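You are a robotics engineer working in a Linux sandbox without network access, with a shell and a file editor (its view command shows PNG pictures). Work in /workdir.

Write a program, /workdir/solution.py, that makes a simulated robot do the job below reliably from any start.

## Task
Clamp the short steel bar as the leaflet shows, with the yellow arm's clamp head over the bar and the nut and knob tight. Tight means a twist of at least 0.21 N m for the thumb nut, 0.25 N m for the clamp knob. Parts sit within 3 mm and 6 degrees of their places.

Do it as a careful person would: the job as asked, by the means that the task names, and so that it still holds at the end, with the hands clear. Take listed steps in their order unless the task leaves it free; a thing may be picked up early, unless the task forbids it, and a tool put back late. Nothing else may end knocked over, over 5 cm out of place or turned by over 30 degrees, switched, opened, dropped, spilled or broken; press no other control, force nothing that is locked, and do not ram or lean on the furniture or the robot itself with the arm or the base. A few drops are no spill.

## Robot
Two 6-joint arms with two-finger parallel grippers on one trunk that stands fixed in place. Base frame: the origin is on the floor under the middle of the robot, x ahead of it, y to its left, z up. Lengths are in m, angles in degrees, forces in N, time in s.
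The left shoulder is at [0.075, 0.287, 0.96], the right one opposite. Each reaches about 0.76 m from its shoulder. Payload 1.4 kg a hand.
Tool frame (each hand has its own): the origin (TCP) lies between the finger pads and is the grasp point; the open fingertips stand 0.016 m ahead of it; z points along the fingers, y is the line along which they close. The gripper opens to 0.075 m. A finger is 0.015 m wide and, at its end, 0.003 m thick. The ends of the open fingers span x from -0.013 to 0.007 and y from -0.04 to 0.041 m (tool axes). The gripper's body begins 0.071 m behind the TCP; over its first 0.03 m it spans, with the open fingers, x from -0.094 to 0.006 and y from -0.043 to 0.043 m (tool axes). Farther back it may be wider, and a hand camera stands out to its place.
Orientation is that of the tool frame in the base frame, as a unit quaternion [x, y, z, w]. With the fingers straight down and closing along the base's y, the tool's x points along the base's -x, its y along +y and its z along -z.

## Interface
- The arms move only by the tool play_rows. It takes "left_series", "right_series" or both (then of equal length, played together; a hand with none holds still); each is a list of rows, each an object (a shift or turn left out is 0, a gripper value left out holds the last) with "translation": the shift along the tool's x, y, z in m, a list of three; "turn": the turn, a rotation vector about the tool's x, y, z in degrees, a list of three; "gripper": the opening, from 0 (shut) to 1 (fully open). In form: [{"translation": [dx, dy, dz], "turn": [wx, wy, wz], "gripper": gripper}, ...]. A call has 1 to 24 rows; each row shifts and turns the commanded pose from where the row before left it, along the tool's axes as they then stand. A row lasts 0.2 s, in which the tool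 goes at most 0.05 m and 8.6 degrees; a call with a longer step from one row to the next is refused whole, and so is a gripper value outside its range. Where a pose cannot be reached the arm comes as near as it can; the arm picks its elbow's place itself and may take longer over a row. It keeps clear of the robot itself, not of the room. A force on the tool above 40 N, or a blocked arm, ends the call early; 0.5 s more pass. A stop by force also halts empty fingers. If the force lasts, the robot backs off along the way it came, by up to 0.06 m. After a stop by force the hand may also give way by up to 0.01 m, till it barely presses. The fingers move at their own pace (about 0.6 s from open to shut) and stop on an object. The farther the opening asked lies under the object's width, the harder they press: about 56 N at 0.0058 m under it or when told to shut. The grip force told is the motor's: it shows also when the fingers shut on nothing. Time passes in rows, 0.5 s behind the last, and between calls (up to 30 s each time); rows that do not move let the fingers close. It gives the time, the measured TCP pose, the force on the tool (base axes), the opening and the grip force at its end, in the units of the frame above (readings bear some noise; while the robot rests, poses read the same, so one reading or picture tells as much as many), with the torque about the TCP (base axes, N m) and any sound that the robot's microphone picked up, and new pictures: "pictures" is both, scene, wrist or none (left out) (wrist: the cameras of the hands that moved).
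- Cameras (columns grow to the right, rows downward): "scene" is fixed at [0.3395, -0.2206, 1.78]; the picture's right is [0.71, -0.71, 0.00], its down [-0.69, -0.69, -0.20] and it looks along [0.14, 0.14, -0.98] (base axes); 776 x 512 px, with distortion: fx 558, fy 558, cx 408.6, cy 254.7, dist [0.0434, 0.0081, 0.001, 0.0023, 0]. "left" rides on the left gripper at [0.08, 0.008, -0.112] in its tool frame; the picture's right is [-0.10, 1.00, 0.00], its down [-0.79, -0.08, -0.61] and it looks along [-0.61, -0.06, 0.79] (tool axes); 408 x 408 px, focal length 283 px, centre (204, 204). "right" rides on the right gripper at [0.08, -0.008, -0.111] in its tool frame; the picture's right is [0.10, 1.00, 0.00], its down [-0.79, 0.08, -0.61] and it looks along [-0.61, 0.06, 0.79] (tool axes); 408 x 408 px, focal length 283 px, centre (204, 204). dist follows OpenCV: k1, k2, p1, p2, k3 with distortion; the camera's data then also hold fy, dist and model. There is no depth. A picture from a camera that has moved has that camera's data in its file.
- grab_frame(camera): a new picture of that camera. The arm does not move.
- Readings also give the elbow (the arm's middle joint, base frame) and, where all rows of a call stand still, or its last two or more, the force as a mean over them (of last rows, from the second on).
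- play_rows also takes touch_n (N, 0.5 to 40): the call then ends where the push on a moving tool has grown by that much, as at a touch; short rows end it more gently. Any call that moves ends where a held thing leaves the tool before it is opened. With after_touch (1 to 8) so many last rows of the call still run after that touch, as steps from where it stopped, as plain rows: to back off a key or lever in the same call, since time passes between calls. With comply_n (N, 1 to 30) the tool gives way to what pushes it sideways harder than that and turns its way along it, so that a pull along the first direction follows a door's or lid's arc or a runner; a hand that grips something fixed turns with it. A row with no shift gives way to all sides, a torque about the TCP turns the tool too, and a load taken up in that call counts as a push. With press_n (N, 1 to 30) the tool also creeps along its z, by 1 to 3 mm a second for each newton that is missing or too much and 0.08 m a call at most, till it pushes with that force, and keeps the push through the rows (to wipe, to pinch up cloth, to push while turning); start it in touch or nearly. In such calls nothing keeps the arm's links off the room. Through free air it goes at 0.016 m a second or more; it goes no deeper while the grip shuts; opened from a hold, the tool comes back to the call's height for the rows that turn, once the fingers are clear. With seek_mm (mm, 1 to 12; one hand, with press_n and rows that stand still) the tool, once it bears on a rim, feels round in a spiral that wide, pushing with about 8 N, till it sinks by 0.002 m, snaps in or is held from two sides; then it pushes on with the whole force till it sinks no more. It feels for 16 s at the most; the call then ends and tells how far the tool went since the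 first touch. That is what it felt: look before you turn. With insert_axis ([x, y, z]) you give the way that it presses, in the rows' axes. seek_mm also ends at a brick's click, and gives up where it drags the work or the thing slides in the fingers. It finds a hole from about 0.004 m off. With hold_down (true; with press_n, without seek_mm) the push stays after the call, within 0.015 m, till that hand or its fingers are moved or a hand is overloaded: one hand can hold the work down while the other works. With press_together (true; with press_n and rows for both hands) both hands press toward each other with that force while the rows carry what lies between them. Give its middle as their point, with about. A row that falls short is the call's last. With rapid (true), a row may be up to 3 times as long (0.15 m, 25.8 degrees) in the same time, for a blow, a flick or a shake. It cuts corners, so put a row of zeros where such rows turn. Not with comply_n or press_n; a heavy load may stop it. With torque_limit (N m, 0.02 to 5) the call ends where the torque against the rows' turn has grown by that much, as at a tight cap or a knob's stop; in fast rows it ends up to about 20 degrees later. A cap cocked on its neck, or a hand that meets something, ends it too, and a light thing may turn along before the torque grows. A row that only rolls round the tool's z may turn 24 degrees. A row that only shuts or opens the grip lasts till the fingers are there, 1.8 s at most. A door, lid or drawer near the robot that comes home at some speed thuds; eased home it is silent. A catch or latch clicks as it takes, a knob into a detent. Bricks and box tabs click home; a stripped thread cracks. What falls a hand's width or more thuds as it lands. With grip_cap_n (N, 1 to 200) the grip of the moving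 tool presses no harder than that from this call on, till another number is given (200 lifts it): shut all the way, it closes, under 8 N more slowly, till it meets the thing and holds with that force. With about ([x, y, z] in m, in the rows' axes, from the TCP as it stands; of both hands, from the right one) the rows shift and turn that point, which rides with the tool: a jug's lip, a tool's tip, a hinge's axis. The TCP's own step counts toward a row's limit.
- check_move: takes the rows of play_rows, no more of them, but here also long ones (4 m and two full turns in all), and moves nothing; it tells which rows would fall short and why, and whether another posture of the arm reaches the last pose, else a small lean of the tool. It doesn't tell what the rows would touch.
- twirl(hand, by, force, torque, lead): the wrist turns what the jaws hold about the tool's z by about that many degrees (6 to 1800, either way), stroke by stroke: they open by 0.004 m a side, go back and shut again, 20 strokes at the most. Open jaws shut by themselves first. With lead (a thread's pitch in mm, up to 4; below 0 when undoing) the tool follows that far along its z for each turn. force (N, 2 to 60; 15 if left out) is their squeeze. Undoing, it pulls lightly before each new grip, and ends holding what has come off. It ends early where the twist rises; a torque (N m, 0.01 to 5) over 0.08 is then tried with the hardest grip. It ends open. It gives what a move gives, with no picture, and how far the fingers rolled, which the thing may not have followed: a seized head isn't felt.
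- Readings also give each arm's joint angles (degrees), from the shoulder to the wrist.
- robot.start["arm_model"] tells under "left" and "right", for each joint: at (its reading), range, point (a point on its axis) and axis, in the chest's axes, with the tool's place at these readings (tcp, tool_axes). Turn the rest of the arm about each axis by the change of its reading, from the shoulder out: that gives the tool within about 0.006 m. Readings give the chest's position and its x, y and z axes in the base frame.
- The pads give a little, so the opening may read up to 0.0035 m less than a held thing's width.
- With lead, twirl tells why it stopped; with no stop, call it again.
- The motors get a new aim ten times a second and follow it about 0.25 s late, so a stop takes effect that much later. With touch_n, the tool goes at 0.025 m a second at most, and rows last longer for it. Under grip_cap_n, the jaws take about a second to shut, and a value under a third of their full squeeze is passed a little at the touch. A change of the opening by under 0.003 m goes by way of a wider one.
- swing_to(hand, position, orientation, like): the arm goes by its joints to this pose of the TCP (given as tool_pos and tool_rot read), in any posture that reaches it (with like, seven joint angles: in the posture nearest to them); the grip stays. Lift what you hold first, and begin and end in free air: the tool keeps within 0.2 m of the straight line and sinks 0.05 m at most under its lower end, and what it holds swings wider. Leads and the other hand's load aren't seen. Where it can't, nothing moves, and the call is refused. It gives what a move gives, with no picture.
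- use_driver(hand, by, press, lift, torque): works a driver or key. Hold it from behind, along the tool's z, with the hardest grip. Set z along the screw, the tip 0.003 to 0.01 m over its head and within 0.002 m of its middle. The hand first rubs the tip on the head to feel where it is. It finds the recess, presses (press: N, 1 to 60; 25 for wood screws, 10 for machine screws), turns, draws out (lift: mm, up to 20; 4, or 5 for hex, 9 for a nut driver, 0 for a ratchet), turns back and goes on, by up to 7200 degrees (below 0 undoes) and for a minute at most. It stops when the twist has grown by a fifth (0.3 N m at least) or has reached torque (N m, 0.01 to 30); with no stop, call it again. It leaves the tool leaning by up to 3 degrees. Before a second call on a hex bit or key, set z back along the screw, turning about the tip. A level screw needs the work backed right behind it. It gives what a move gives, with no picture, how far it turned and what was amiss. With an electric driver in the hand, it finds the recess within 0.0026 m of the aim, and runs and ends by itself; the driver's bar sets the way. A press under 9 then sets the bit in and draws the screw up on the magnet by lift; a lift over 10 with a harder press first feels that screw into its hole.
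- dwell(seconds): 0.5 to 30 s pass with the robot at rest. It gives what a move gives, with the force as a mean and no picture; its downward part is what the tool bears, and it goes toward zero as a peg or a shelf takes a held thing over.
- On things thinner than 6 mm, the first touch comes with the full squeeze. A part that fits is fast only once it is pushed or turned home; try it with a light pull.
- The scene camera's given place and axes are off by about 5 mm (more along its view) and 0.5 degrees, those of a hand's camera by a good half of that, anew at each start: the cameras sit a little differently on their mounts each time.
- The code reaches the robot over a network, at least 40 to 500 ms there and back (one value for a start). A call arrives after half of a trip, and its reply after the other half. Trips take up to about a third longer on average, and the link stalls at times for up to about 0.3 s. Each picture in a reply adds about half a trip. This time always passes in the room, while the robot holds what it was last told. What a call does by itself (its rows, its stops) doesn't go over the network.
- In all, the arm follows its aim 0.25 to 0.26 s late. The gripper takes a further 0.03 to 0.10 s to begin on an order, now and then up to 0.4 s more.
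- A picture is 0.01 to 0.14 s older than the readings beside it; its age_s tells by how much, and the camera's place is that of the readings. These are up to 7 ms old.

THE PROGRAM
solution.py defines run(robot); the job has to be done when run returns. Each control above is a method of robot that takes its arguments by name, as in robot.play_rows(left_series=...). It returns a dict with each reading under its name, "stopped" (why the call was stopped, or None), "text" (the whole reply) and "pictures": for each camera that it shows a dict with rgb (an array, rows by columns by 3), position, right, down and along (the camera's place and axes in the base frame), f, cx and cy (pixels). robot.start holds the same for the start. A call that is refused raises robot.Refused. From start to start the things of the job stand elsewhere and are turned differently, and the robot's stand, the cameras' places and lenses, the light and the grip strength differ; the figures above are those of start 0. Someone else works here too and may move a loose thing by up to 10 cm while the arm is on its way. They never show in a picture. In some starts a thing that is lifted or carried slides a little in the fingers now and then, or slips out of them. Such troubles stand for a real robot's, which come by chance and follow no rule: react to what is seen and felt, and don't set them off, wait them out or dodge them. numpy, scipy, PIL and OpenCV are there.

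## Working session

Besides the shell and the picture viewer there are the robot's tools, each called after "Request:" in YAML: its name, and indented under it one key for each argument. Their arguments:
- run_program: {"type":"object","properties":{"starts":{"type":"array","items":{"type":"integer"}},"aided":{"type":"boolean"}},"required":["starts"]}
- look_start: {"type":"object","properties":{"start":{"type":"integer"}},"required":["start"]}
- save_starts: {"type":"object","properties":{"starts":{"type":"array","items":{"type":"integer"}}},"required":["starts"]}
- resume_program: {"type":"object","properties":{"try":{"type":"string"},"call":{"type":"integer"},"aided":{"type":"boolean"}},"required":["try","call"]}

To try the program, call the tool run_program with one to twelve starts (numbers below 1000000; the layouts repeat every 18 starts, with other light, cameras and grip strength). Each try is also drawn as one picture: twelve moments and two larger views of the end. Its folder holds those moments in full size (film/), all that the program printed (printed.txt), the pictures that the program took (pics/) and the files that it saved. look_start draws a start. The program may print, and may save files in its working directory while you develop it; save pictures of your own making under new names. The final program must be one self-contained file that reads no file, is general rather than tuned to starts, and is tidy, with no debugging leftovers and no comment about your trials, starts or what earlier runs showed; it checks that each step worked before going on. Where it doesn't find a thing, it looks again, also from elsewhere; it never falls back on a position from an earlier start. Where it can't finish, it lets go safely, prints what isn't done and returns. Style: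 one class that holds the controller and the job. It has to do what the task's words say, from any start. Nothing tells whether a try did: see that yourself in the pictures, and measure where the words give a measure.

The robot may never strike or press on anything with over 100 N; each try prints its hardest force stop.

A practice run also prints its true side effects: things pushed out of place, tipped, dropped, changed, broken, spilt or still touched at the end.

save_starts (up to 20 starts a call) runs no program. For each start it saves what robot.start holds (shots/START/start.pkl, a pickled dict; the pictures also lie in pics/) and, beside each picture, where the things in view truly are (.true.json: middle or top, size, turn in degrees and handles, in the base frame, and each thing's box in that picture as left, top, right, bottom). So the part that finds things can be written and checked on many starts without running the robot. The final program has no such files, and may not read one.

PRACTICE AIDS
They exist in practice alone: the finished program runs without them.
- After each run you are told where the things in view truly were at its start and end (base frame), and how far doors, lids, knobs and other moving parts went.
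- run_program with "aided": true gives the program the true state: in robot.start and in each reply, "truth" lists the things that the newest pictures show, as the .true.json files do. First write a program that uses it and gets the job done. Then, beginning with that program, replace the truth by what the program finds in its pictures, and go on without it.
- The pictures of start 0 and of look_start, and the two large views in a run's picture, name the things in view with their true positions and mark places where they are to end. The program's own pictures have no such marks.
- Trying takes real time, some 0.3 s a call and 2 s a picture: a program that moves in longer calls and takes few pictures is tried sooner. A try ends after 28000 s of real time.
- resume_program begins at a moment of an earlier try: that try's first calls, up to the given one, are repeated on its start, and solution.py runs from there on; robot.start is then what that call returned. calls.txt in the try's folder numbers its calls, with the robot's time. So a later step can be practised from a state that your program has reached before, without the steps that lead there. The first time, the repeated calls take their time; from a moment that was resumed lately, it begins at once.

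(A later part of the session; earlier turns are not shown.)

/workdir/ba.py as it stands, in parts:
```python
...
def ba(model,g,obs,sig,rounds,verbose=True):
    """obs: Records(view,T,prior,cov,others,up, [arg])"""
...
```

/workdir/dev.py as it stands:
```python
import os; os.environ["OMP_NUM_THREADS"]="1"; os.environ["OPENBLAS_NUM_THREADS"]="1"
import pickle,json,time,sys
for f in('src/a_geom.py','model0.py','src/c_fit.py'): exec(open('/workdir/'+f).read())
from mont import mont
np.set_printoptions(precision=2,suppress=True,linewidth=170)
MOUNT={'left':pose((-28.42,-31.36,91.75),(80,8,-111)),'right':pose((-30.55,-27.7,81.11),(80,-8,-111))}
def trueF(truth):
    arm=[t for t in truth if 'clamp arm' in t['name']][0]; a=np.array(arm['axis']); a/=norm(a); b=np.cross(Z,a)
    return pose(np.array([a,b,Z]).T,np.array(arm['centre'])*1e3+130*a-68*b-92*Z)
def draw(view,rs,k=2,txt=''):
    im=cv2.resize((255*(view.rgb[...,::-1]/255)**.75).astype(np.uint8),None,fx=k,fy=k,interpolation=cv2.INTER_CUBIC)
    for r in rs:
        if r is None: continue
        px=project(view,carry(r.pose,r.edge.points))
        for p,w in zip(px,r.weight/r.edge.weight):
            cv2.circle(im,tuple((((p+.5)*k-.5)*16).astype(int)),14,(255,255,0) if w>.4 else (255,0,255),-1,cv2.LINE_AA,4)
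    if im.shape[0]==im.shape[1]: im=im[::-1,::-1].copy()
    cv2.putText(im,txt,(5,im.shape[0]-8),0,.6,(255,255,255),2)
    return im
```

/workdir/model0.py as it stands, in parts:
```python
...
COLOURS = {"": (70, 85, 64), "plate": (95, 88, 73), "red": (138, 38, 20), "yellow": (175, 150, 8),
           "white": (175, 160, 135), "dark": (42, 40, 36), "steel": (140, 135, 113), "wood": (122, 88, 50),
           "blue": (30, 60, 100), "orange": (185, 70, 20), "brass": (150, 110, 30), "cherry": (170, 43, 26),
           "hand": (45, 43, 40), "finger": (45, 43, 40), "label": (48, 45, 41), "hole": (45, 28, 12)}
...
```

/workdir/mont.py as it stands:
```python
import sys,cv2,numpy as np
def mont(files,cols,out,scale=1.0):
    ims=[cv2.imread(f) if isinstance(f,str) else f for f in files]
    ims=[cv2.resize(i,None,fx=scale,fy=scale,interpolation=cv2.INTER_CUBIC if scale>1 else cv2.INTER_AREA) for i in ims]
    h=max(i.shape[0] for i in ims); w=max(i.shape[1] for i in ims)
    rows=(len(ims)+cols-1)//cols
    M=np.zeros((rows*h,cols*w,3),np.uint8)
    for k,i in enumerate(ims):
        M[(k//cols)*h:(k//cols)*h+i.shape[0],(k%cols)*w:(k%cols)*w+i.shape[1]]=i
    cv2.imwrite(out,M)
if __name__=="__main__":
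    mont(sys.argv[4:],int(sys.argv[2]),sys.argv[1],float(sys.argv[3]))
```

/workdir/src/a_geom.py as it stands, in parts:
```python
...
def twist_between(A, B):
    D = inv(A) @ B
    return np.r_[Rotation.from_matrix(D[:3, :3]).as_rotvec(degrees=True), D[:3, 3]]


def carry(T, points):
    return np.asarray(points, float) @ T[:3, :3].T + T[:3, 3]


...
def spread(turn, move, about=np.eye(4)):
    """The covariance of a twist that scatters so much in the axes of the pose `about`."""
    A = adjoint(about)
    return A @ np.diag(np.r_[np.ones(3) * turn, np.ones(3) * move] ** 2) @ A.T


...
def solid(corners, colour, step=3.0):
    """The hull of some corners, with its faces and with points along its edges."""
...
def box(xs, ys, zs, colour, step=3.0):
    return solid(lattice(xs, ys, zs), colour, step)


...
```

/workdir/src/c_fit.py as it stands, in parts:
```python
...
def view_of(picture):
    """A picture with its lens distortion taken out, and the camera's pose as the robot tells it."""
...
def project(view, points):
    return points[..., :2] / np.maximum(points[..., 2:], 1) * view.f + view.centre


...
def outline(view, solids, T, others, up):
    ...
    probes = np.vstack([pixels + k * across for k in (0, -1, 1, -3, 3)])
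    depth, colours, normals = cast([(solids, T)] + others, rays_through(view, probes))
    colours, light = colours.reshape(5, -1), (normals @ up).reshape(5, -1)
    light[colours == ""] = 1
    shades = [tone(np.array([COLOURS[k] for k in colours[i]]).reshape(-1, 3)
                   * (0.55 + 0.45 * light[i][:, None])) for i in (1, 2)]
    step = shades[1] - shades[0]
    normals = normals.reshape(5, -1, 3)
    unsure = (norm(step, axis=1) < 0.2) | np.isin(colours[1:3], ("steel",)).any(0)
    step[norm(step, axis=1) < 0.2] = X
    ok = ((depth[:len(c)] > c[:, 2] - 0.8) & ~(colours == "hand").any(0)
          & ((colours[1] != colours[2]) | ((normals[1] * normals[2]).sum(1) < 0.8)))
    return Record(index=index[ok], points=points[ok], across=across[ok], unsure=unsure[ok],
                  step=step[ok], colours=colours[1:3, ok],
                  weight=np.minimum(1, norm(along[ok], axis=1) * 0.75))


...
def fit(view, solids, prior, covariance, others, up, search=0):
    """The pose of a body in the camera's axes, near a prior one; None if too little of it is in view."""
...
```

View /workdir/v/a.png

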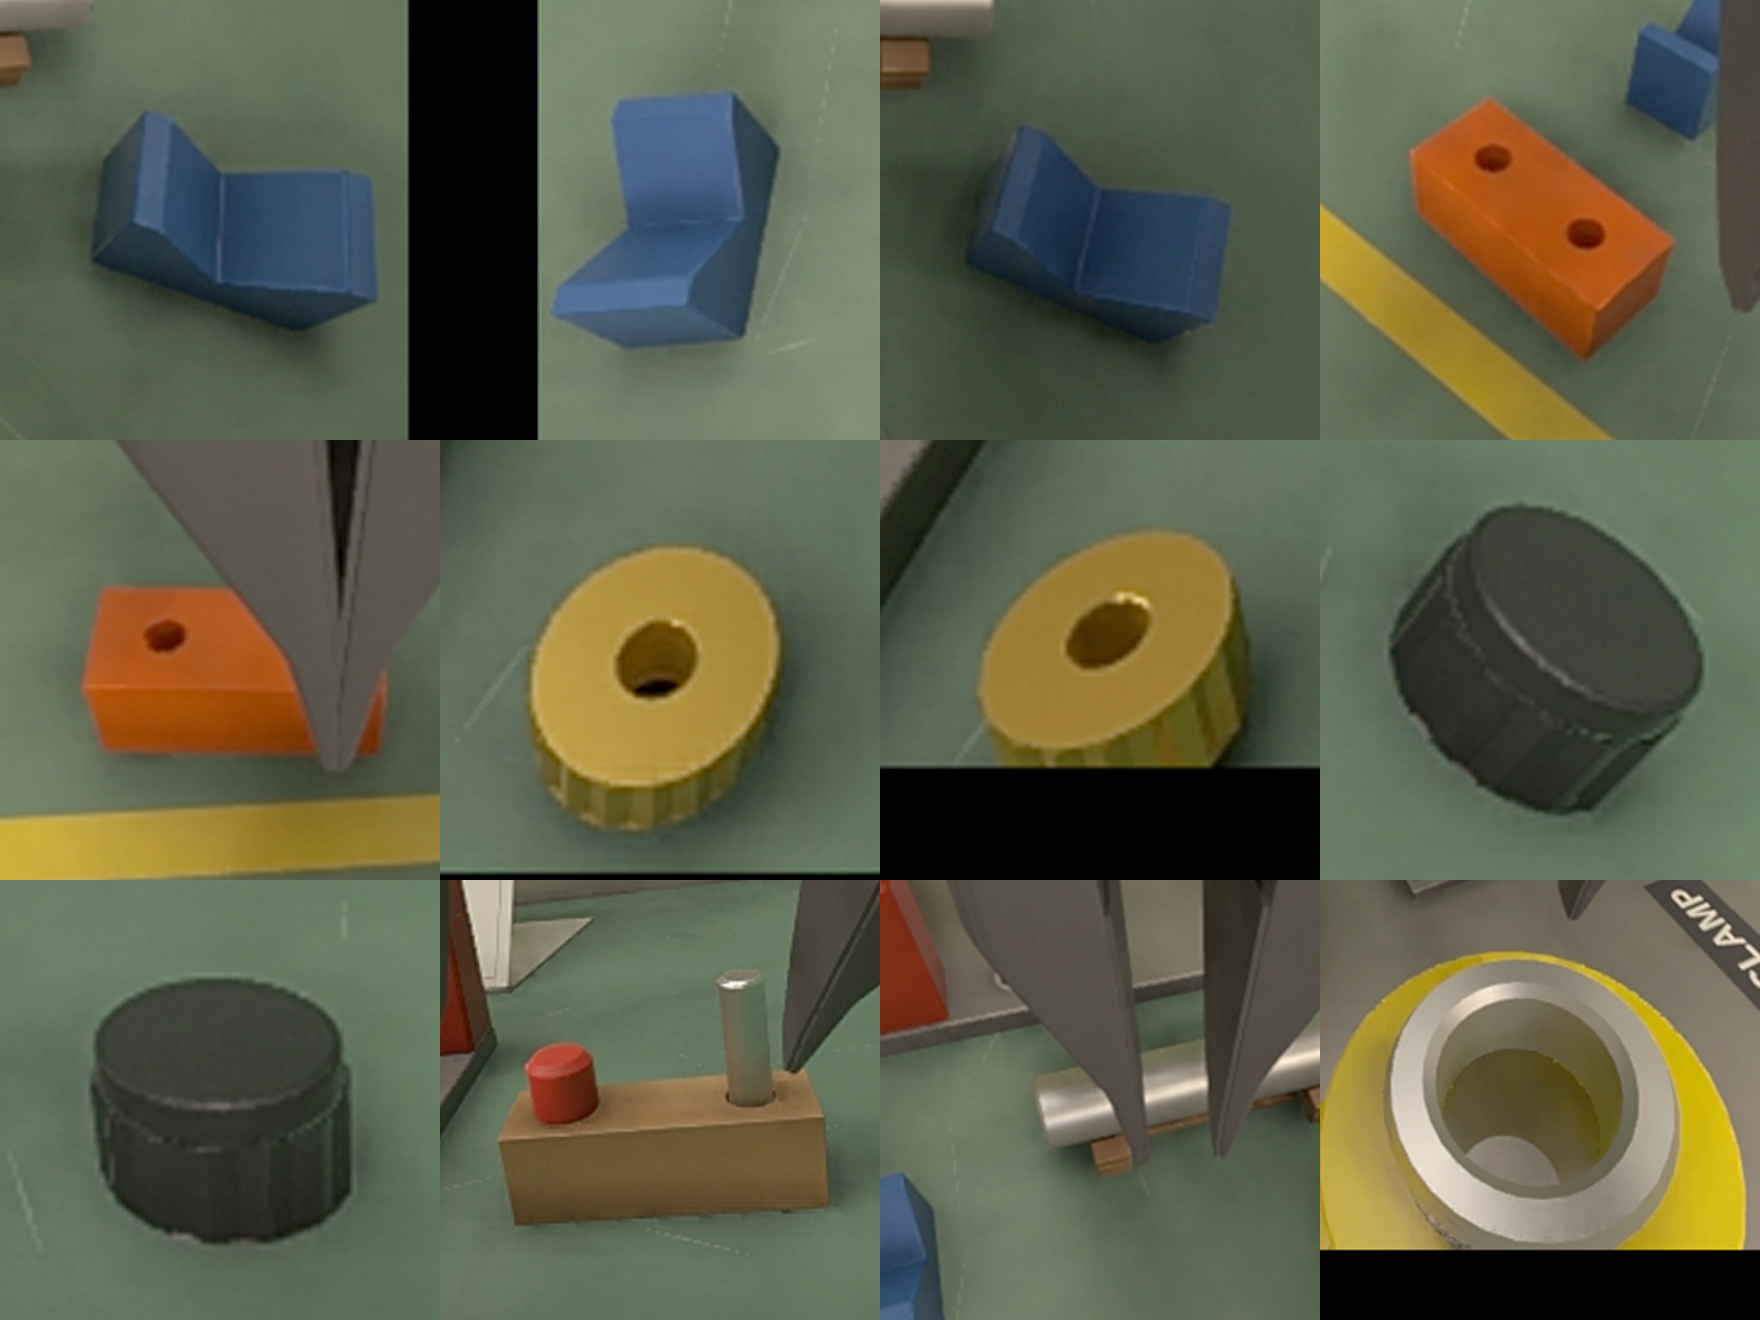

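```bash
cd /workdir && python - <<'E'
import pickle,numpy as np
st=pickle.load(open('shots/6/start.pkl','rb'))
for h in('left','right'):
    print(h,{k:v for k,v in st['arm_model'][h].items()})
print([k for k in st]); print(st['text'][:1500])
for s in range(18):
    st=pickle.load(open(f'shots/{s}/start.pkl','rb')); print(s,st['chest position'],st['arm_model']['left']['point'][0],st['arm_model']['left']['at'],st['arm_model']['left']['tcp'],end=' | ')
E
```

```text
left {'at': [29.53, 13.26, 0.0, 84.62, 81.79, 89.55, 29.45], 'range': [[-148.0, 173.0], [-88.0, 118.0], [0.0, 0.0], [2.0, 175.0], [-88.0, 88.0], [2.0, 178.0], [-118.0, 118.0]], 'point': [[0.06, 0.3, -0.0409], [0.0774, 0.2901, 0.0], [0.0774, 0.2901, 0.0], [0.1301, 0.2603, 0.257], [0.3484, 0.1366, 0.2828], [0.3832, 0.1169, 0.209], [0.3488, 0.1361, 0.1735]], 'axis': [[0.0, 0.0, -1.0], [0.4929, 0.8701, 0.0], [0.0, 0.0, 0.0], [0.4929, 0.8701, 0.0], [0.4929, 0.8701, 0.0], [0.8701, -0.4929, 0.0057], [-0.0011, 0.0096, 1.0]], 'slides': [False, False, False, False, False, False, False], 'tcp': [0.305, 0.1349, 0.0424], 'tool_axes': [[-1.0, 0.0015, -0.0011], [0.0015, 1.0, -0.0096], [0.0011, -0.0096, -1.0]]}
right {'at': [-30.29, 5.78, 0.0, 93.87, 80.06, 90.75, -30.15], 'range': [[-148.0, 173.0], [-88.0, 118.0], [0.0, 0.0], [2.0, 175.0], [-88.0, 88.0], [2.0, 178.0], [-118.0, 118.0]], 'point': [[0.06, -0.3, -0.0409], [0.0773, -0.3101, 0.0], [0.0773, -0.3101, 0.0], [0.1002, -0.3235, 0.2627], [0.3175, -0.4504, 0.2807], [0.3519, -0.4705, 0.2069], [0.3177, -0.4511, 0.1715]], 'axis': [[0.0, 0.0, 1.0], [0.5044, 0.8635, 0.0], [0.0, 0.0, 0.0], [0.5044, 0.8635, 0.0], [0.5044, 0.8635, 0.0], [-0.8635, 0.5044, -0.0051], [-0.0022, -0.0138, -0.9999]], 'slides': [False, False, False, False, False, False, False], 'tcp': [0.2734, -0.4528, 0.0406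], 'tool_axes': [[-1.0, 0.0025, 0.0022], [0.0025, 0.9999, -0.0139], [-0.0022, -0.0138, -0.9999]]}
['stopped', 'text', 'clock', 'left_tool_pos', 'left_tool_rot', 'left_wrist_force', 'left_moment', 'left_width', 'left_grip_force', 'left_joint angles', 'left_elbow', 'right_tool_pos', 'right_tool_rot', 'right_wrist_force', 'right_moment', 'right_width', 'right_grip_force', 'right_joint angles', 'right_elbow', 'chest position', 'chest axes', 'pictures', 'arm_model']
clock: 0.0
left_tool_pos: [0.3048, 0.135, 1.0024]
left_tool_rot: [0.001, 1.0, -0.004, 0.001]
left_wrist_force: [-0.5, 0.4, 0.6]
left_moment: [0.01, 0.01, 0.0]
left_width: 0.0751
left_grip_force: 0.0
left_joint angles: [29.5, 13.3, 0.0, 84.6, 81.8, 89.6, 29.4]
left_elbow: [0.1328, 0.2592, 1.2159]
right_tool_pos: [0.2735, -0.4526, 1.0005]
right_tool_rot: [0.001, 1.0, -0.007, -0.001]
right_wrist_force: [1.2, -0.8, -0.1]
right_moment: [0.02, -0.01, 0.01]
right_width: 0.0748
right_grip_force: 0.1
right_joint angles: [-30.3, 5.8, 0.0, 93.9, 80.1, 90.7, -30.1]
right_elbow: [0.0996, -0.3237, 1.2192]
chest position: [-0.0, 0.0002, 0.96]
chest axes: [[1.0, 0.0002, 0.0], [-0.0002, 1.0, 0.0], [0.0, 0.0, 1.0]]
0 [0.0001, -0.0001, 0.9601] [0.06, 0.3, -0.0409] [41.07, 10.62, 0.0, 87.85, 81.21, 89.64, 40.87] [0.2574, 0.0884, 0.0424] | 1 [-0.0, 0.0001, 0.9601] [0.06, 0.3, -0.0409] [13.34, 9.56, 0.0, 89.62, 81.83, 90.37, 13.24] [0.3189, 0.2293, 0.0409] | 2 [0.0001, -0.0, 0.96] [0.06, 0.3, -0.0409] [26.67, 8.01, 0.0, 91.08, 80.66, 89.61, 26.46] [0.2918, 0.1603, 0.0416] | 3 [0.0001, 0.0, 0.96] [0.06, 0.3, -0.0409] [-6.46, 5.54, 0.0, 93.84, 80.52, 90.34, -7.1] [0.3114, 0.3349, 0.0417] | 4 [0.0001, 0.0, 0.96] [0.06, 0.3, -0.0409] [40.67, 10.21, 0.0, 88.49, 81.16, 89.6, 40.64] [0.2569, 0.0915, 0.0419] | 5 [0.0, -0.0002, 0.9602] [0.06, 0.3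, -0.0409] [29.52, 13.23, 0.0, 84.59, 81.54, 90.35, 29.46] [0.3071, 0.1363, 0.0423] | 6 [-0.0, 0.0002, 0.96] [0.06, 0.3, -0.0409] [29.53, 13.26, 0.0, 84.62, 81.79, 89.55, 29.45] [0.305, 0.1349, 0.0424] | 7 [0.0001, 0.0002, 0.96] [0.06, 0.3, -0.0409] [28.55, 11.31, 0.0, 87.0, 81.12, 90.34, 28.35] [0.3022, 0.1456, 0.042] | 8 [-0.0, -0.0, 0.9601] [0.06, 0.3, -0.0409] [29.57, 13.49, 0.0, 84.42, 82.01, 89.55, 29.53] [0.3049, 0.1347, 0.0422] | 9 [-0.0, -0.0001, 0.96] [0.06, 0.3, -0.0409] [0.09, 3.68, 0.0, 96.22, 79.96, 90.35, -0.37] [0.3052, 0.3009, 0.04] | 10 [0.0, 0.0001, 0.9599] [0.06, 0.3, -0.0409] [-0.33, 3.67, 0.0, 96.5, 79.77, 90.4, -0.36] [0.3049, 0.3029, 0.0389] | 11 [-0.0001, 0.0, 0.96] [0.06, 0.3, -0.0409] [28.43, 11.21, 0.0, 87.52, 82.33, 89.61, 28.15] [0.2953, 0.1477, 0.0417] | 12 [0.0, -0.0001, 0.9601] [0.06, 0.3, -0.0409] [29.0, 12.19, 0.0, 85.88, 81.62, 90.49, 28.92] [0.3036, 0.1422, 0.0424] | 13 [-0.0, -0.0, 0.9601] [0.06, 0.3, -0.0409] [40.4, 9.36, 0.0, 89.51, 80.9, 89.51, 40.2] [0.2551, 0.0948, 0.0418] | 14 [-0.0001, -0.0001, 0.9598] [0.06, 0.3, -0.0409] [-0.3, 3.66, 0.0, 96.05, 80.04, 89.6, -0.37] [0.3055, 0.3004, 0.0408] | 15 [-0.0001, 0.0001, 0.96] [0.06, 0.3, -0.0409] [40.25, 8.95, 0.0, 89.94, 80.93, 89.61, 40.08] [0.2543, 0.0969, 0.042] | 16 [-0.0001, 0.0001, 0.9599] [0.06, 0.3, -0.0409] [0.23, 4.49, 0.0, 88.94, 86.38, 89.5, -0.38] [0.3056, 0.2978, 0.068] | 17 [0.0001, -0.0002, 0.96] [0.06, 0.3, -0.0409] [11.54, 6.96, 0.0, 92.37, 80.65, 90.43, 11.46] [0.3137, 0.2406, 0.0412] | 
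```

```bash
cd /workdir && ls runs; cat runs/007*/solution.py; ls runs/007*; head -c 6000 runs/007*/out.txt 2>/dev/null || head -c 5000 runs/007*/printed.txt
```

```text
002_start6
003_start6
004_start24
004_start6
005_start6
006_start6
007_start6
import sys; sys.path.insert(0,'/workdir')
from base import *
from kin import *
def run(robot):
    sys.stdout=open('out.txt','w')
    x=X(robot); h='right'; R=toolR(40,15); p=np.array([0.47,-0.10,0.85]); k=Kin(robot.start,h)
    x.go('left',[0.27,0.45,1.0],toolR(0,0),pic='none')
    x.go(h,[0.42,-0.12,0.95],R,g=0,pic='none'); x.go(h,p,R,pic='none')
    def rep(t):
        pm,Rm=x.pose(h); c=x.cmd[h]; q=np.array(x.last[h+'_joint angles'])[[0,1,3,4,5,6]]
        print(t,'at',((pm-p)*1e3).round(1),'dq',(q-k.ik(pose(c[1],c[0]*1e3))[0]).round(1))
    def path(pts,t,**kw):
        rows=[]
        for pt in pts:
            pp,RR=pt if isinstance(pt,tuple) else (p+np.array(pt)/1e3,R)
            rows+=x.rows(h,pp,RR,hold=0); x.cmd[h]=(pp,RR)
        x.last=robot.play_rows(right_series=rows,**kw); rep(t)

    q0=k.ik(pose(R,p*1e3))[0]; T0=k.fk(q0)
    def at(dq):
        T=pose(R,p*1e3)@inv(T0)@k.fk(q0+dq); return (T[:3,3]/1e3,T[:3,:3])
    one=np.ones(6); j7=np.eye(6)[5]
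    for name,amp,per in(('all.03',.03*one,2),('all.1',.1*one,2),('all.3',.3*one,2),('all.6',.6*one,2),('all.1p4',.1*one,4),('all.3p4',.3*one,4),('j7',.5*j7,2),('j2',.1*np.eye(6)[1],2)):
        for sg in(1,-1):
            path([at(sg*np.array([2,-3,4,-2,2,3])),at(0*one),at(0*one)],'jump')
            for i in range(2): path([at(amp*([1,-1] if per==2 else [1,0,-1,0])[j%per]) for j in range(12)]+[at(0*one)],'   '+name)
    sys.stdout.close(); sys.stdout=sys.__stdout__
calls.txt
film
film.png
out.txt
pics
printed.txt
solution.py
 left t 3.2 cmd [0.27 0.45 1.  ] err [-3.  -2.5  2.5] rot [ 0.57 -0.11  0.11] F [-3.1, -2.9, -3.0] q [-30.3, 4.0, 0.0, 95.3, 80.4, 90.3, -30.2] w 0.0751
 right t 6.8 cmd [ 0.42 -0.12  0.95] err [-3.5 -3.8  2.2] rot [-0.22  0.14 -0.29] F [-4.4, -2.5, -1.9] q [26.4, 24.0, 0.0, 80.9, 60.7, 86.7, -12.9] w 0.0
 right t 8.6 cmd [ 0.47 -0.1   0.85] err [-6.  -2.7  2.5] rot [-0.39  0.19 -0.05] F [-6.1, -1.0, -0.5] q [26.1, 39.8, 0.0, 79.3, 46.7, 86.7, -13.4] w 0.0
jump at [-1.6 -0.3  5.3] dq [ 0.1 -1.3  0.9 -0.3  0.3  0.2]
   all.03 at [-0.3  0.1  3. ] dq [ 0.1 -0.6  0.2  0.   0.3  0.2]
   all.03 at [0.1 0.2 2.9] dq [ 0.1 -0.5  0.2 -0.1  0.3  0.2]
jump at [-0.3 -1.8 -5.7] dq [-0.3  0.7  0.  -0.2 -0.2 -0.2]
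   all.03 at [-0.7 -0.8 -5.4] dq [-0.1  0.6  0.1 -0.2 -0.2 -0.1]
   all.03 at [-0.8 -0.9 -5.4] dq [-0.1  0.5  0.2 -0.3 -0.2 -0.1]
jump at [-1.9  3.1  2.7] dq [ 0.5 -0.9  0.9 -0.7  0.3  0.7]
   all.1 at [1.  1.2 3.2] dq [ 0.1 -0.4 -0.2  0.   0.3  0.5]
   all.1 at [1.2 1.3 3.1] dq [ 0.1 -0.4 -0.1 -0.2  0.3  0.5]
jump at [ 1.6 -0.3 -4.3] dq [-0.2  1.  -0.8  0.3 -0.3 -0.2]
   all.1 at [-1.5  0.  -5.5] dq [ 0.   0.7  0.1 -0.2 -0.3 -0.1]
   all.1 at [-0.3  0.1 -4.3] dq [-0.1  0.7 -0.3  0.  -0.3 -0.1]
jump at [-2.8  2.3  1.3] dq [ 0.5 -0.7  0.7 -0.4  0.3  0.7]
   all.3 at [2.1 0.6 3.4] dq [-0.1 -0.3 -0.4  0.  -0.  -0. ]
   all.3 at [2.3 1.6 2.8] dq [ 0.  -0.2 -0.4 -0.1 -0.  -0. ]
jump at [ 3.  -0.8 -5.1] dq [-0.3  1.4 -1.5  0.6 -0.1  0.1]
   all.3 at [ 0.5  0.1 -5. ] dq [ 0.   0.8 -0.4 -0.1 -0.   0.2]
   all.3 at [ 1.   0.2 -5.1] dq [ 0.   0.8 -0.3 -0.2  0.1  0.1]
jump at [1.1 1.9 2.5] dq [ 0.3 -0.4  0.  -0.3  0.3  0.3]
   all.6 at [4.2 2.2 1.6] dq [ 0.   0.5 -1.2  0.2  0.1 -0. ]
   all.6 at [ 4.   1.2 -1.2] dq [-0.1  0.5 -0.8 -0.3 -0.  -0.1]
jump at [ 3.2 -1.4 -7.5] dq [-0.4  1.4 -0.9 -0.1 -0.2 -0.1]
   all.6 at [ 1.4  0.4 -2.8] dq [ 0.   0.7 -0.7  0.2 -0.  -0. ]
   all.6 at [ 0.9 -0.5 -4. ] dq [-0.2  0.6 -0.3 -0.2 -0.1 -0.1]
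jump at [-0.1  2.7  1.5] dq [ 0.4 -0.4  0.2 -0.5  0.4  0.5]
   all.1p4 at [1.8 2.3 2.6] dq [ 0.2 -0.1 -0.5 -0.1  0.4  0.4]
   all.1p4 at [2.1 2.4 2.2] dq [ 0.2  0.1 -0.8  0.1  0.3  0.4]
jump at [ 1.   0.5 -8.1] dq [ 0.   1.6 -1.   0.2 -0.   0.1]
   all.1p4 at [-0.6  0.1 -6.6] dq [ 0.   1.2 -0.6  0.3 -0.1  0.1]
   all.1p4 at [ 0.6  0.8 -4.9] dq [ 0.   0.9 -0.6  0.  -0.1  0.1]
jump at [-2.5  3.4  2. ] dq [ 0.6 -0.7  0.6 -0.4  0.4  0.8]
   all.3p4 at [1.3 2.1 1.9] dq [ 0.2 -0.1 -0.5  0.1  0.3  0.3]
   all.3p4 at [0.5 1.3 2. ] dq [ 0.2  0.  -0.6  0.4  0.2  0.2]
jump at [ 1.2 -2.2 -6.9] dq [-0.4  1.4 -1.   0.5 -0.2 -0.2]
   all.3p4 at [-1.   0.7 -3.7] dq [ 0.1  0.7 -0.5  0.4 -0.2  0.1]
   all.3p4 at [-0.6  1.1 -3.2] dq [ 0.1  0.7 -0.6  0.3 -0.   0.1]
jump at [-1.1  3.1  3.1] dq [ 0.4 -0.7  0.4 -0.3  0.3  0.6]
   j7 at [0.4 1.7 3.5] dq [ 0.2 -0.4 -0.2  0.   0.3  0.3]
   j7 at [1.4 1.7 3.9] dq [ 0.2 -0.3 -0.5  0.3  0.2  0.1]
jump at [ 2.1 -0.8 -3.7] dq [-0.3  1.3 -1.7  1.1 -0.3 -0.3]
   j7 at [ 0.7  0.7 -3.3] dq [ 0.   0.8 -0.7  0.3 -0.   0.2]
   j7 at [ 0.6  0.2 -3.5] dq [-0.1  0.7 -0.6  0.3 -0.1  0.2]
jump at [-1.   2.8  5. ] dq [ 0.4 -0.8  0.1  0.1  0.3  0.4]
   j2 at [0.4 1.  4. ] dq [ 0.2 -0.6 -0.1  0.1  0.3  0.2]
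   j2 at [1.2 1.3 4.3] dq [ 0.2 -0.4 -0.5  0.3  0.3  0.2]
jump at [ 1.5 -0.9 -5.5] dq [-0.2  1.4 -1.2  0.6 -0.1 -0. ]
   j2 at [ 0.1 -0.3 -5. ] dq [-0.1  1.  -0.8  0.4 -0.1  0.1]
   j2 at [ 0.4 -0.1 -4.6] dq [-0.1  0.9 -0.7  0.4 -0.1  0.1]
```

```bash
cd /workdir && cat > t4.py <<'E'
from dev import *
L=[l for l in pickle.load(open(f'runs/004_start24/log.pkl','rb')) if l['tag']]
ims=[]
for i in(2,22,42,39):
    l=L[i]; h=l['hand']; v=view_of(l['pictures'][h]); w=l[h+'_width']*1e3; print(w)
    im=cv2.resize((255*(l['pictures'][h]['rgb'][...,::-1]/255)**.55).astype(np.uint8),None,fx=2.2,fy=2.2,interpolation=cv2.INTER_CUBIC)
    for s in(-1,1):
        for x,z in[(4,16),(-6,16),(7,0),(7,-20),(7,-40),(7,-60),(-42,-47),(0,0)]:
            p=project(v,carry(inv(MOUNT[h]),[x,s*w/2,z])); cv2.circle(im,tuple(((p+.5)*2.2).astype(int)),2,(0,255,255),-1)
    ims.append(im[::-1,::-1][:640])
mont(ims,2,'v/a.png')
E
python t4.py
```

```text
74.30000000000001
45.0
74.89999999999999
15.100000000000001
```

View /workdir/v/a.png

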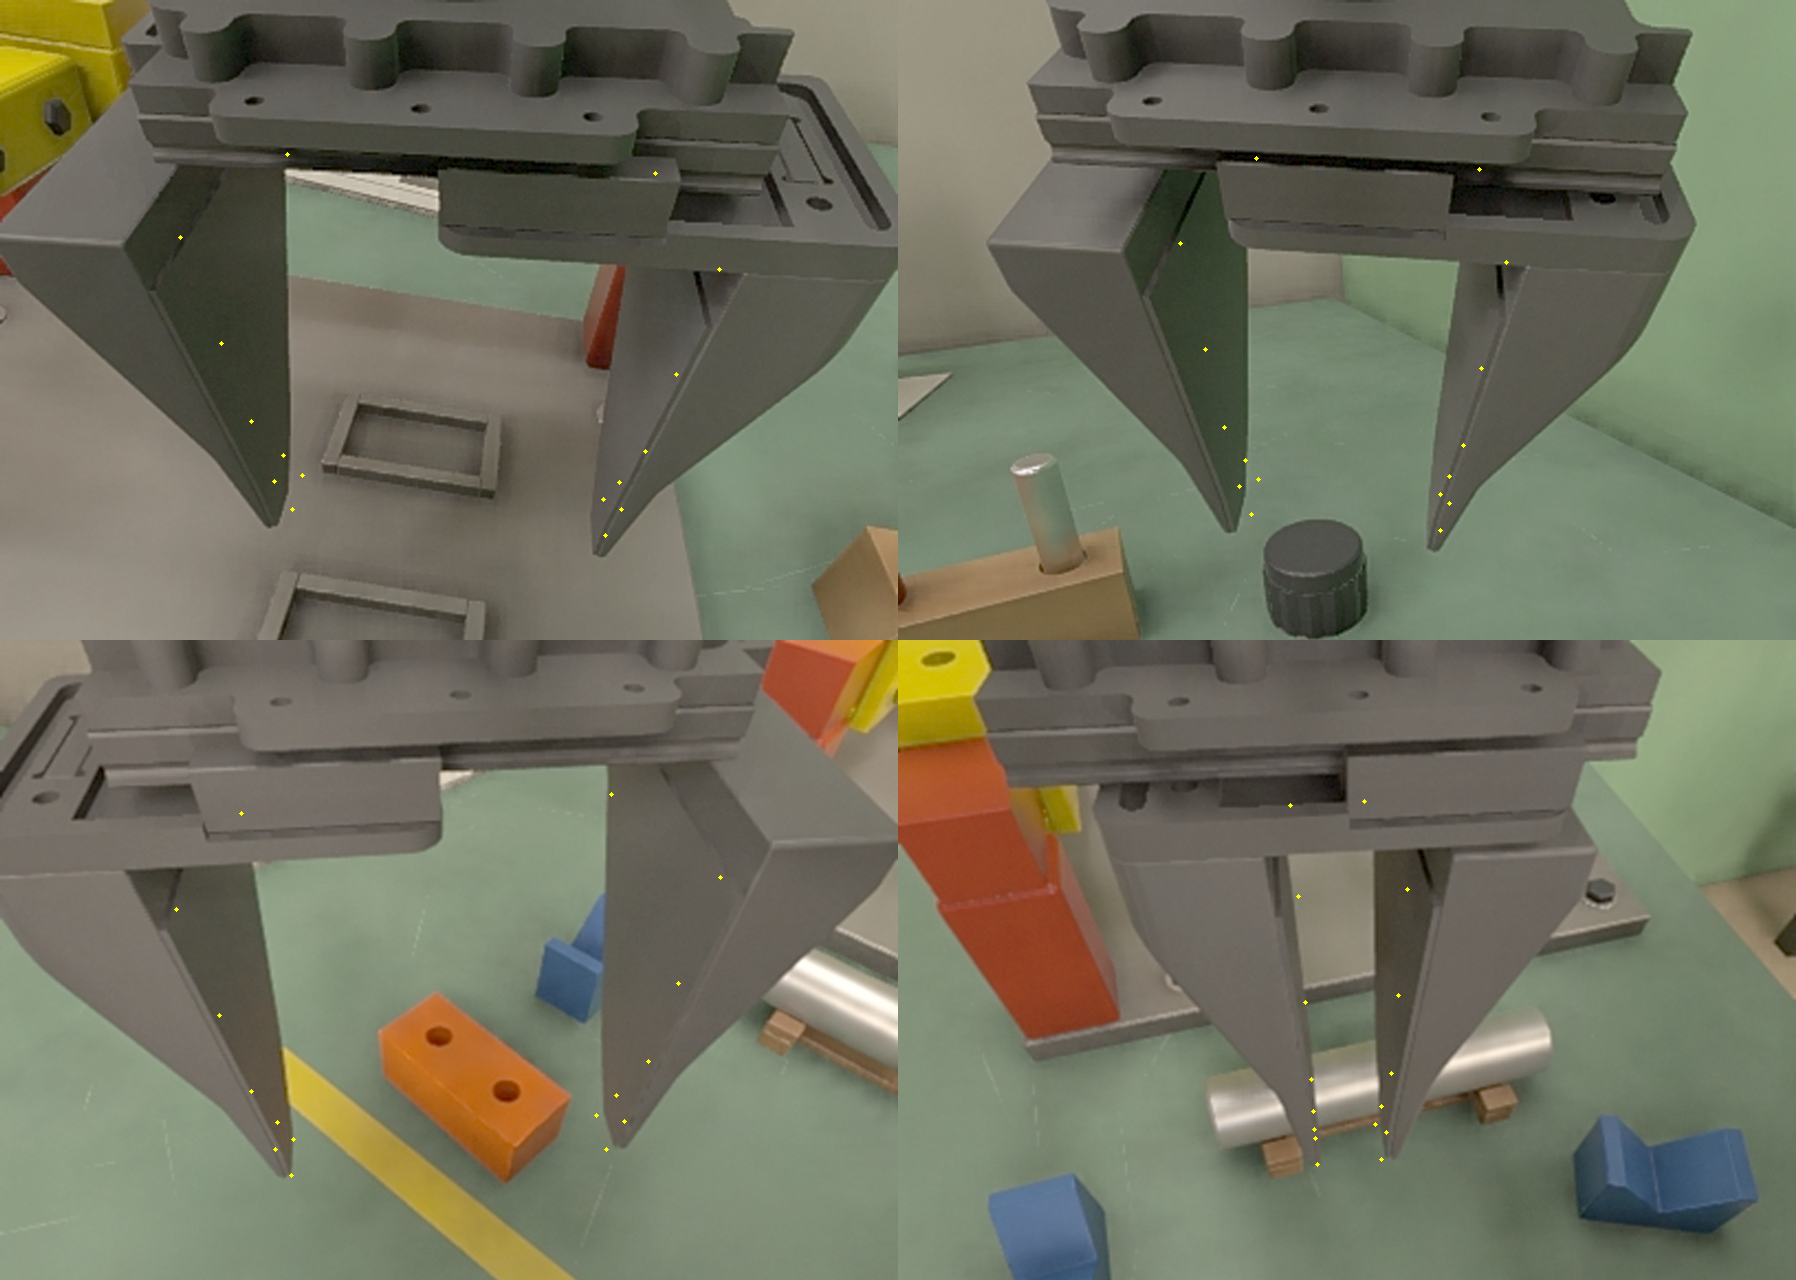

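```bash
cd /workdir && cat > t5.py <<'E'
from ba import *
import dev
g=dict(tz=16,tx0=-6,tx1=4,ty=2.5,tq=2.5,kz=-8,kx0=-18,kx1=7,ky=5,kq=5,bz=-47,bx0=-42,bx1=12,by=20,bq=20)
def fingers(g,w):
    g=Record(**g);S=[]
    for s in(-1,1):
        lv=[[(x,s*(w/2+y),z) for x,y in((x0,0),(x1,0),(x1,t),(x0,q))] for z,x0,x1,t,q in((g.tz,g.tx0,g.tx1,g.ty,g.tq),(g.kz,g.kx0,g.kx1,g.ky,g.kq),(g.bz,g.bx0,g.bx1,g.by,g.bq))]
        S+=[dev.solid(lv[0]+lv[1],'finger',2),dev.solid(lv[1]+lv[2],'finger',2)]
    return S
COLOURS['finger']=(70,65,62)
obs=[]
def add(p,h,w):
    v=view_of(p); T=inv(MOUNT[h])
    obs.append(Record(view=v,T=T,prior=T,cov=spread(.2,1.7,MOUNT[h]),others=[([box((-100,25),(-90,90),(-105,-42),'hand',99)],T)],up=v.told[2,:3],arg=(round(w,1),),h=h))
for s in range(18):
    st=pickle.load(open(f'shots/{s}/start.pkl','rb'))
    for h in('left','right'): add(st['pictures'][h],h,75.0)
for run in('004_start24','004_start6'):
    L=[l for l in pickle.load(open(f'runs/{run}/log.pkl','rb')) if l['tag']]
    for i in(16,20,21,22,36,38,39,40):
        l=L[i];h=l['hand']; add(l['pictures'][h],h,max(0.1,round(l[h+'_width']*1e3/15)*15))
for o in obs:
    r=fit(o.view,fingers(g,*o.arg),o.T,o.cov,o.others,o.up,3); o.T=r.pose
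g=ba(fingers,g,obs,{'*':3},[3,3,2,2,2,1.5,1.5,1,1,1,1,1])
print(np.array([twist_between(MOUNT[o.h],inv(o.T)) for o in obs]))
pickle.dump(g,open('fing.pkl','wb'))
mont([draw(obs[i].view,[obs[i].r])[:600] for i in(0,3,38,42)],2,'v/a.png')
E
time python t5.py
```

```text
3 rms 1.309 share 0.33 step 5.91
3 rms 0.973 share 0.345 step 1.71
2 rms 0.749 share 0.331 step 2.41
2 rms 0.736 share 0.333 step 1.1
2 rms 0.74 share 0.334 step 0.53
1.5 rms 0.588 share 0.325 step 2.01
1.5 rms 0.579 share 0.325 step 0.44
1 rms 0.447 share 0.311 step 2.72
1 rms 0.437 share 0.312 step 0.84
1 rms 0.433 share 0.312 step 0.18
1 rms 0.435 share 0.313 step 0.19
1 rms 0.431 share 0.313 step 0.13
tz=16.18(0.29), tx0=-5.29(0.48), tx1=5.37(0.26), ty=2.97(0.07), tq=2.50(3.00), kz=-13.73(0.43), kx0=-27.53(1.57), kx1=7.65(0.25), ky=6.77(0.08), kq=5.00(3.00), bz=-47.74(2.84), bx0=-42.00(3.00), bx1=11.60(0.73), by=17.92(1.16), bq=20.00(3.00)
[[-0.05 -0.03 -0.06 -1.26  1.11 -2.49]
 [ 0.02  0.03 -0.02  1.8  -0.89  0.52]
 [-0.02  0.05 -0.05  2.81  1.46  0.62]
 [ 0.06 -0.02 -0.05  0.53 -1.17 -2.16]
 [-0.01 -0.06  0.04 -2.65 -0.38  1.76]
 [ 0.09 -0.12 -0.09 -2.13 -2.36 -4.88]
 [-0.01 -0.03 -0.02 -0.39 -0.75 -1.39]
 [-0.12 -0.07 -0.02 -0.09  2.85  1.39]
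 [-0.02  0.04  0.07 -0.23  0.39 -3.97]
 [ 0.04  0.23  0.03  5.87 -1.27  1.05]
 [-0.14  0.06  0.07 -0.24  2.16  2.11]
 [ 0.01 -0.04 -0.04  0.07 -1.03 -2.66]
 [-0.01 -0.04  0.04 -1.82  0.28 -1.  ]
 [ 0.01 -0.1  -0.02 -1.76 -0.48 -1.18]
 [ 0.09  0.05 -0.11  2.76 -1.44  1.41]
 [ 0.06  0.03 -0.08  2.2  -1.37 -3.07]
 [-0.08 -0.07 -0.11 -1.98  0.99 -0.15]
 [-0.05  0.11  0.11  1.88  0.76  5.39]
 [-0.03  0.02  0.06 -1.16  0.17  2.7 ]
 [-0.04  0.02  0.01  1.96  0.79  0.24]
 [ 0.07  0.04  0.01 -0.02 -2.06 -4.87]
 [-0.04  0.08  0.01  2.88  0.29 -0.34]
 [ 0.08 -0.03  0.04 -1.36 -2.44  1.29]
 [ 0.03 -0.03  0.05 -0.65 -1.05  2.49]
 [-0.11  0.04  0.1  -0.64  1.68 -2.02]
 [ 0.07  0.05  0.01  0.97 -2.36 -0.74]
 [-0.05  0.08  0.01  1.83  0.28 -4.74]
 [ 0.    0.04  0.03  0.76 -0.86  1.29]
 [ 0.02  0.12  0.16  0.34 -0.57  2.07]
 [ 0.08  0.13  0.11  0.94 -2.43  4.01]
 [-0.01 -0.25 -0.11 -3.99 -0.17 -1.1 ]
 [ 0.07 -0.1   0.04 -1.86 -2.36  1.17]
 [-0.    0.14  0.06  2.07 -0.8  -1.03]
 [ 0.   -0.08  0.01 -1.62 -0.53  0.5 ]
 [-0.02  0.04 -0.05  0.48  0.92  3.91]
 [-0.05 -0.   -0.    0.66  0.69 -1.29]
 [-0.01 -0.13 -0.05 -2.63  2.16 -0.84]
 [-0.06 -0.02 -0.14 -3.05  3.41 -0.84]
 [-0.02 -0.2  -0.11 -2.37  2.95  2.56]
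 [-0.06 -0.29 -0.19 -2.28  2.65  0.96]
 [ 0.07  0.05  0.02  0.49 -1.19  1.75]
 [ 0.08 -0.03  0.04  0.86 -1.1   1.47]
 [ 0.1   0.03  0.    0.6  -1.18  1.97]
 [-0.02 -0.03 -0.   -1.08  0.51  0.07]
 [ 0.1  -0.05 -0.   -1.78 -1.52 -1.25]
 [ 0.04  0.02 -0.06 -2.18  0.05 -1.19]
 [ 0.07 -0.12 -0.05 -1.61  0.01  0.66]
 [ 0.05 -0.18 -0.08 -1.6  -0.43 -0.02]
 [-0.02 -0.05  0.03 -1.76  0.38 -0.48]
 [ 0.03 -0.04  0.09 -1.76  0.72 -0.46]
 [ 0.02 -0.15 -0.02 -1.53  0.68  0.12]
 [-0.04  0.08  0.    2.51  1.24  0.2 ]]
real	0m19.010s
user	0m18.423s
sys	0m0.516s
```

View /workdir/v/a.png

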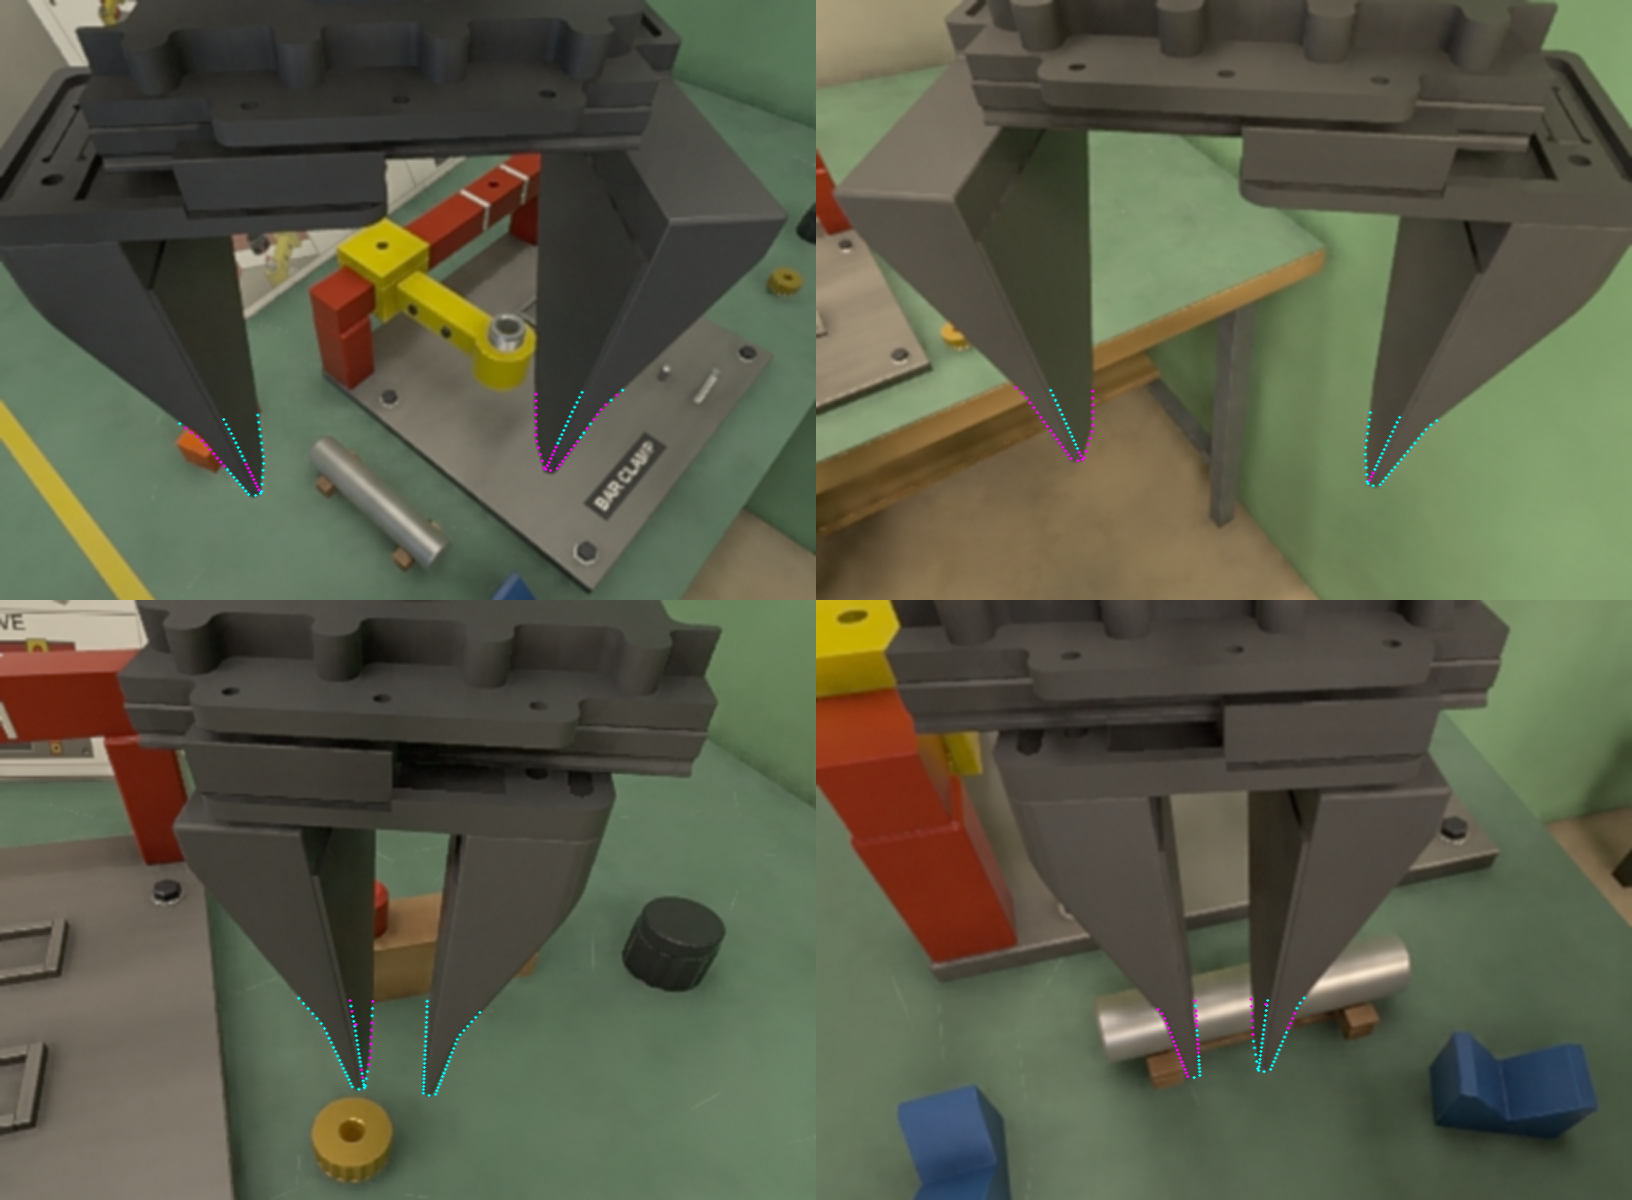

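```bash
cd /workdir && sed -i 's/np.isin(colours\[1:3\], ("steel",))/np.isin(colours[1:3], ("steel", "finger"))/' src/c_fit.py && sed -i 's/box((-100,25),(-90,90),(-105,-42)/box((-100,14),(-90,90),(-105,-56)/; s/^g=dict.*/g=dict(tz=16,tx0=-5.3,tx1=5.4,ty=3,tq=2.5,kz=-13.7,kx0=-25,kx1=7.6,ky=6.8,kq=5,bz=-47,bx0=-45,bx1=11.6,by=18,bq=20)/' t5.py && python t5.py | cut -c1-400 | awk 'NR>10'
```

```text
1 rms 0.437 share 0.226 step 0.46
1 rms 0.436 share 0.227 step 0.33
tz=16.39(0.26), tx0=-6.18(0.32), tx1=5.20(0.25), ty=3.00(0.07), tq=2.50(3.00), kz=-13.13(0.27), kx0=-27.83(0.30), kx1=7.52(0.24), ky=6.50(0.05), kq=5.00(3.00), bz=-49.85(0.25), bx0=-42.90(1.81), bx1=11.54(0.24), by=17.63(0.05), bq=33.56(1.43)
[[-0.12  0.16 -0.12 -1.79  1.06 -2.46]
 [-0.06 -0.25 -0.18  2.47 -1.55  1.77]
 [-0.09  0.08  0.2  -2.65  1.23  2.21]
 [ 0.03 -0.34 -0.18  1.34 -1.43 -1.33]
 [-0.16  0.14  0.14 -3.17 -0.83  2.22]
 [-0.01 -0.35 -0.07 -1.46 -2.17 -5.43]
 [-0.08  0.05 -0.02 -0.67 -0.83 -1.45]
 [-0.25 -0.34 -0.06  0.58  2.58  1.77]
 [-0.02  0.31  0.21 -0.94  0.62 -4.13]
 [-0.05  0.13  0.05  6.09 -1.49  1.49]
 [-0.31  0.26  0.16 -0.77  1.58  2.56]
 [-0.08 -0.29 -0.18  0.7  -1.33 -2.29]
 [-0.05  0.14  0.07 -2.34  0.19 -0.68]
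 [-0.09 -0.42 -0.05 -0.91 -0.66 -0.92]
 [ 0.01  0.08  0.15  0.44 -0.83 -6.49]
 [ 0.02 -0.25 -0.27  2.9  -1.62 -2.48]
 [-0.14  0.06 -0.17 -2.37  0.85  0.17]
 [-0.18 -0.15  0.    2.41  0.07  6.65]
 [-0.11  0.15  0.17 -1.51 -0.15  3.27]
 [-0.04 -0.21 -0.1   2.55  0.62  0.88]
 [ 0.07  0.17  0.1  -0.39 -1.86 -4.9 ]
 [-0.09 -0.12  0.08  3.44  0.24 -0.13]
 [ 0.11  0.14  0.13 -1.79 -2.5   1.98]
 [ 0.01 -0.35 -0.16  0.09 -1.45  3.6 ]
 [-0.19  0.2   0.24 -1.11  1.68 -2.16]
 [-0.04 -0.21 -0.08  1.58 -2.89  0.19]
 [-0.09  0.27  0.06  1.27  0.38 -4.94]
 [-0.03 -0.24 -0.04  1.43 -1.24  2.13]
 [ 0.01  0.33  0.33 -0.26 -0.54  2.35]
 [ 0.13 -0.14 -0.19  3.83 -2.78 -0.69]
 [-0.07 -0.4  -0.14 -3.72 -0.11 -1.38]
 [-0.06 -0.43  0.16  0.12 -2.17 -2.29]
 [-0.11  0.41  0.37  1.4  -0.8  -1.3 ]
 [-0.04 -0.18 -0.18  0.7  -1.16 -4.45]
 [-0.07 -0.07 -0.07 -1.42  1.91 -3.44]
 [-0.18 -0.27  0.12  1.35  0.55 -1.12]
 [ 0.07 -0.05  0.04 -2.53  3.26  0.26]
 [ 0.19 -0.13 -0.36 -2.67  3.79  1.53]
 [ 0.17 -0.35 -0.08 -2.04  3.49  4.1 ]
 [ 0.13 -0.43 -0.31 -1.86  3.24  1.43]
 [ 0.33  0.16  0.17  0.23 -0.69  3.43]
 [ 0.31 -0.04  0.18  0.81 -0.46  3.58]
 [ 0.18  0.18 -0.02  0.28 -0.15  3.63]
 [ 0.18 -0.03 -0.05  0.58 -0.54 -0.53]
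 [ 0.2   0.07  0.11 -1.64  0.42 -0.5 ]
 [ 0.33 -0.13 -0.2  -1.75  0.81  0.73]
 [ 0.3  -0.37 -0.06 -1.04  1.15  1.19]
 [ 0.29 -0.36 -0.11 -1.11  0.32  0.44]
 [ 0.19  0.02  0.16 -1.94  1.1   0.24]
 [ 0.22 -0.09  0.16 -1.59  1.18  1.46]
 [ 0.13 -0.34  0.02 -0.92  1.    2.68]
 [ 0.12 -0.17 -0.1  -2.01  1.47 -0.46]]
```

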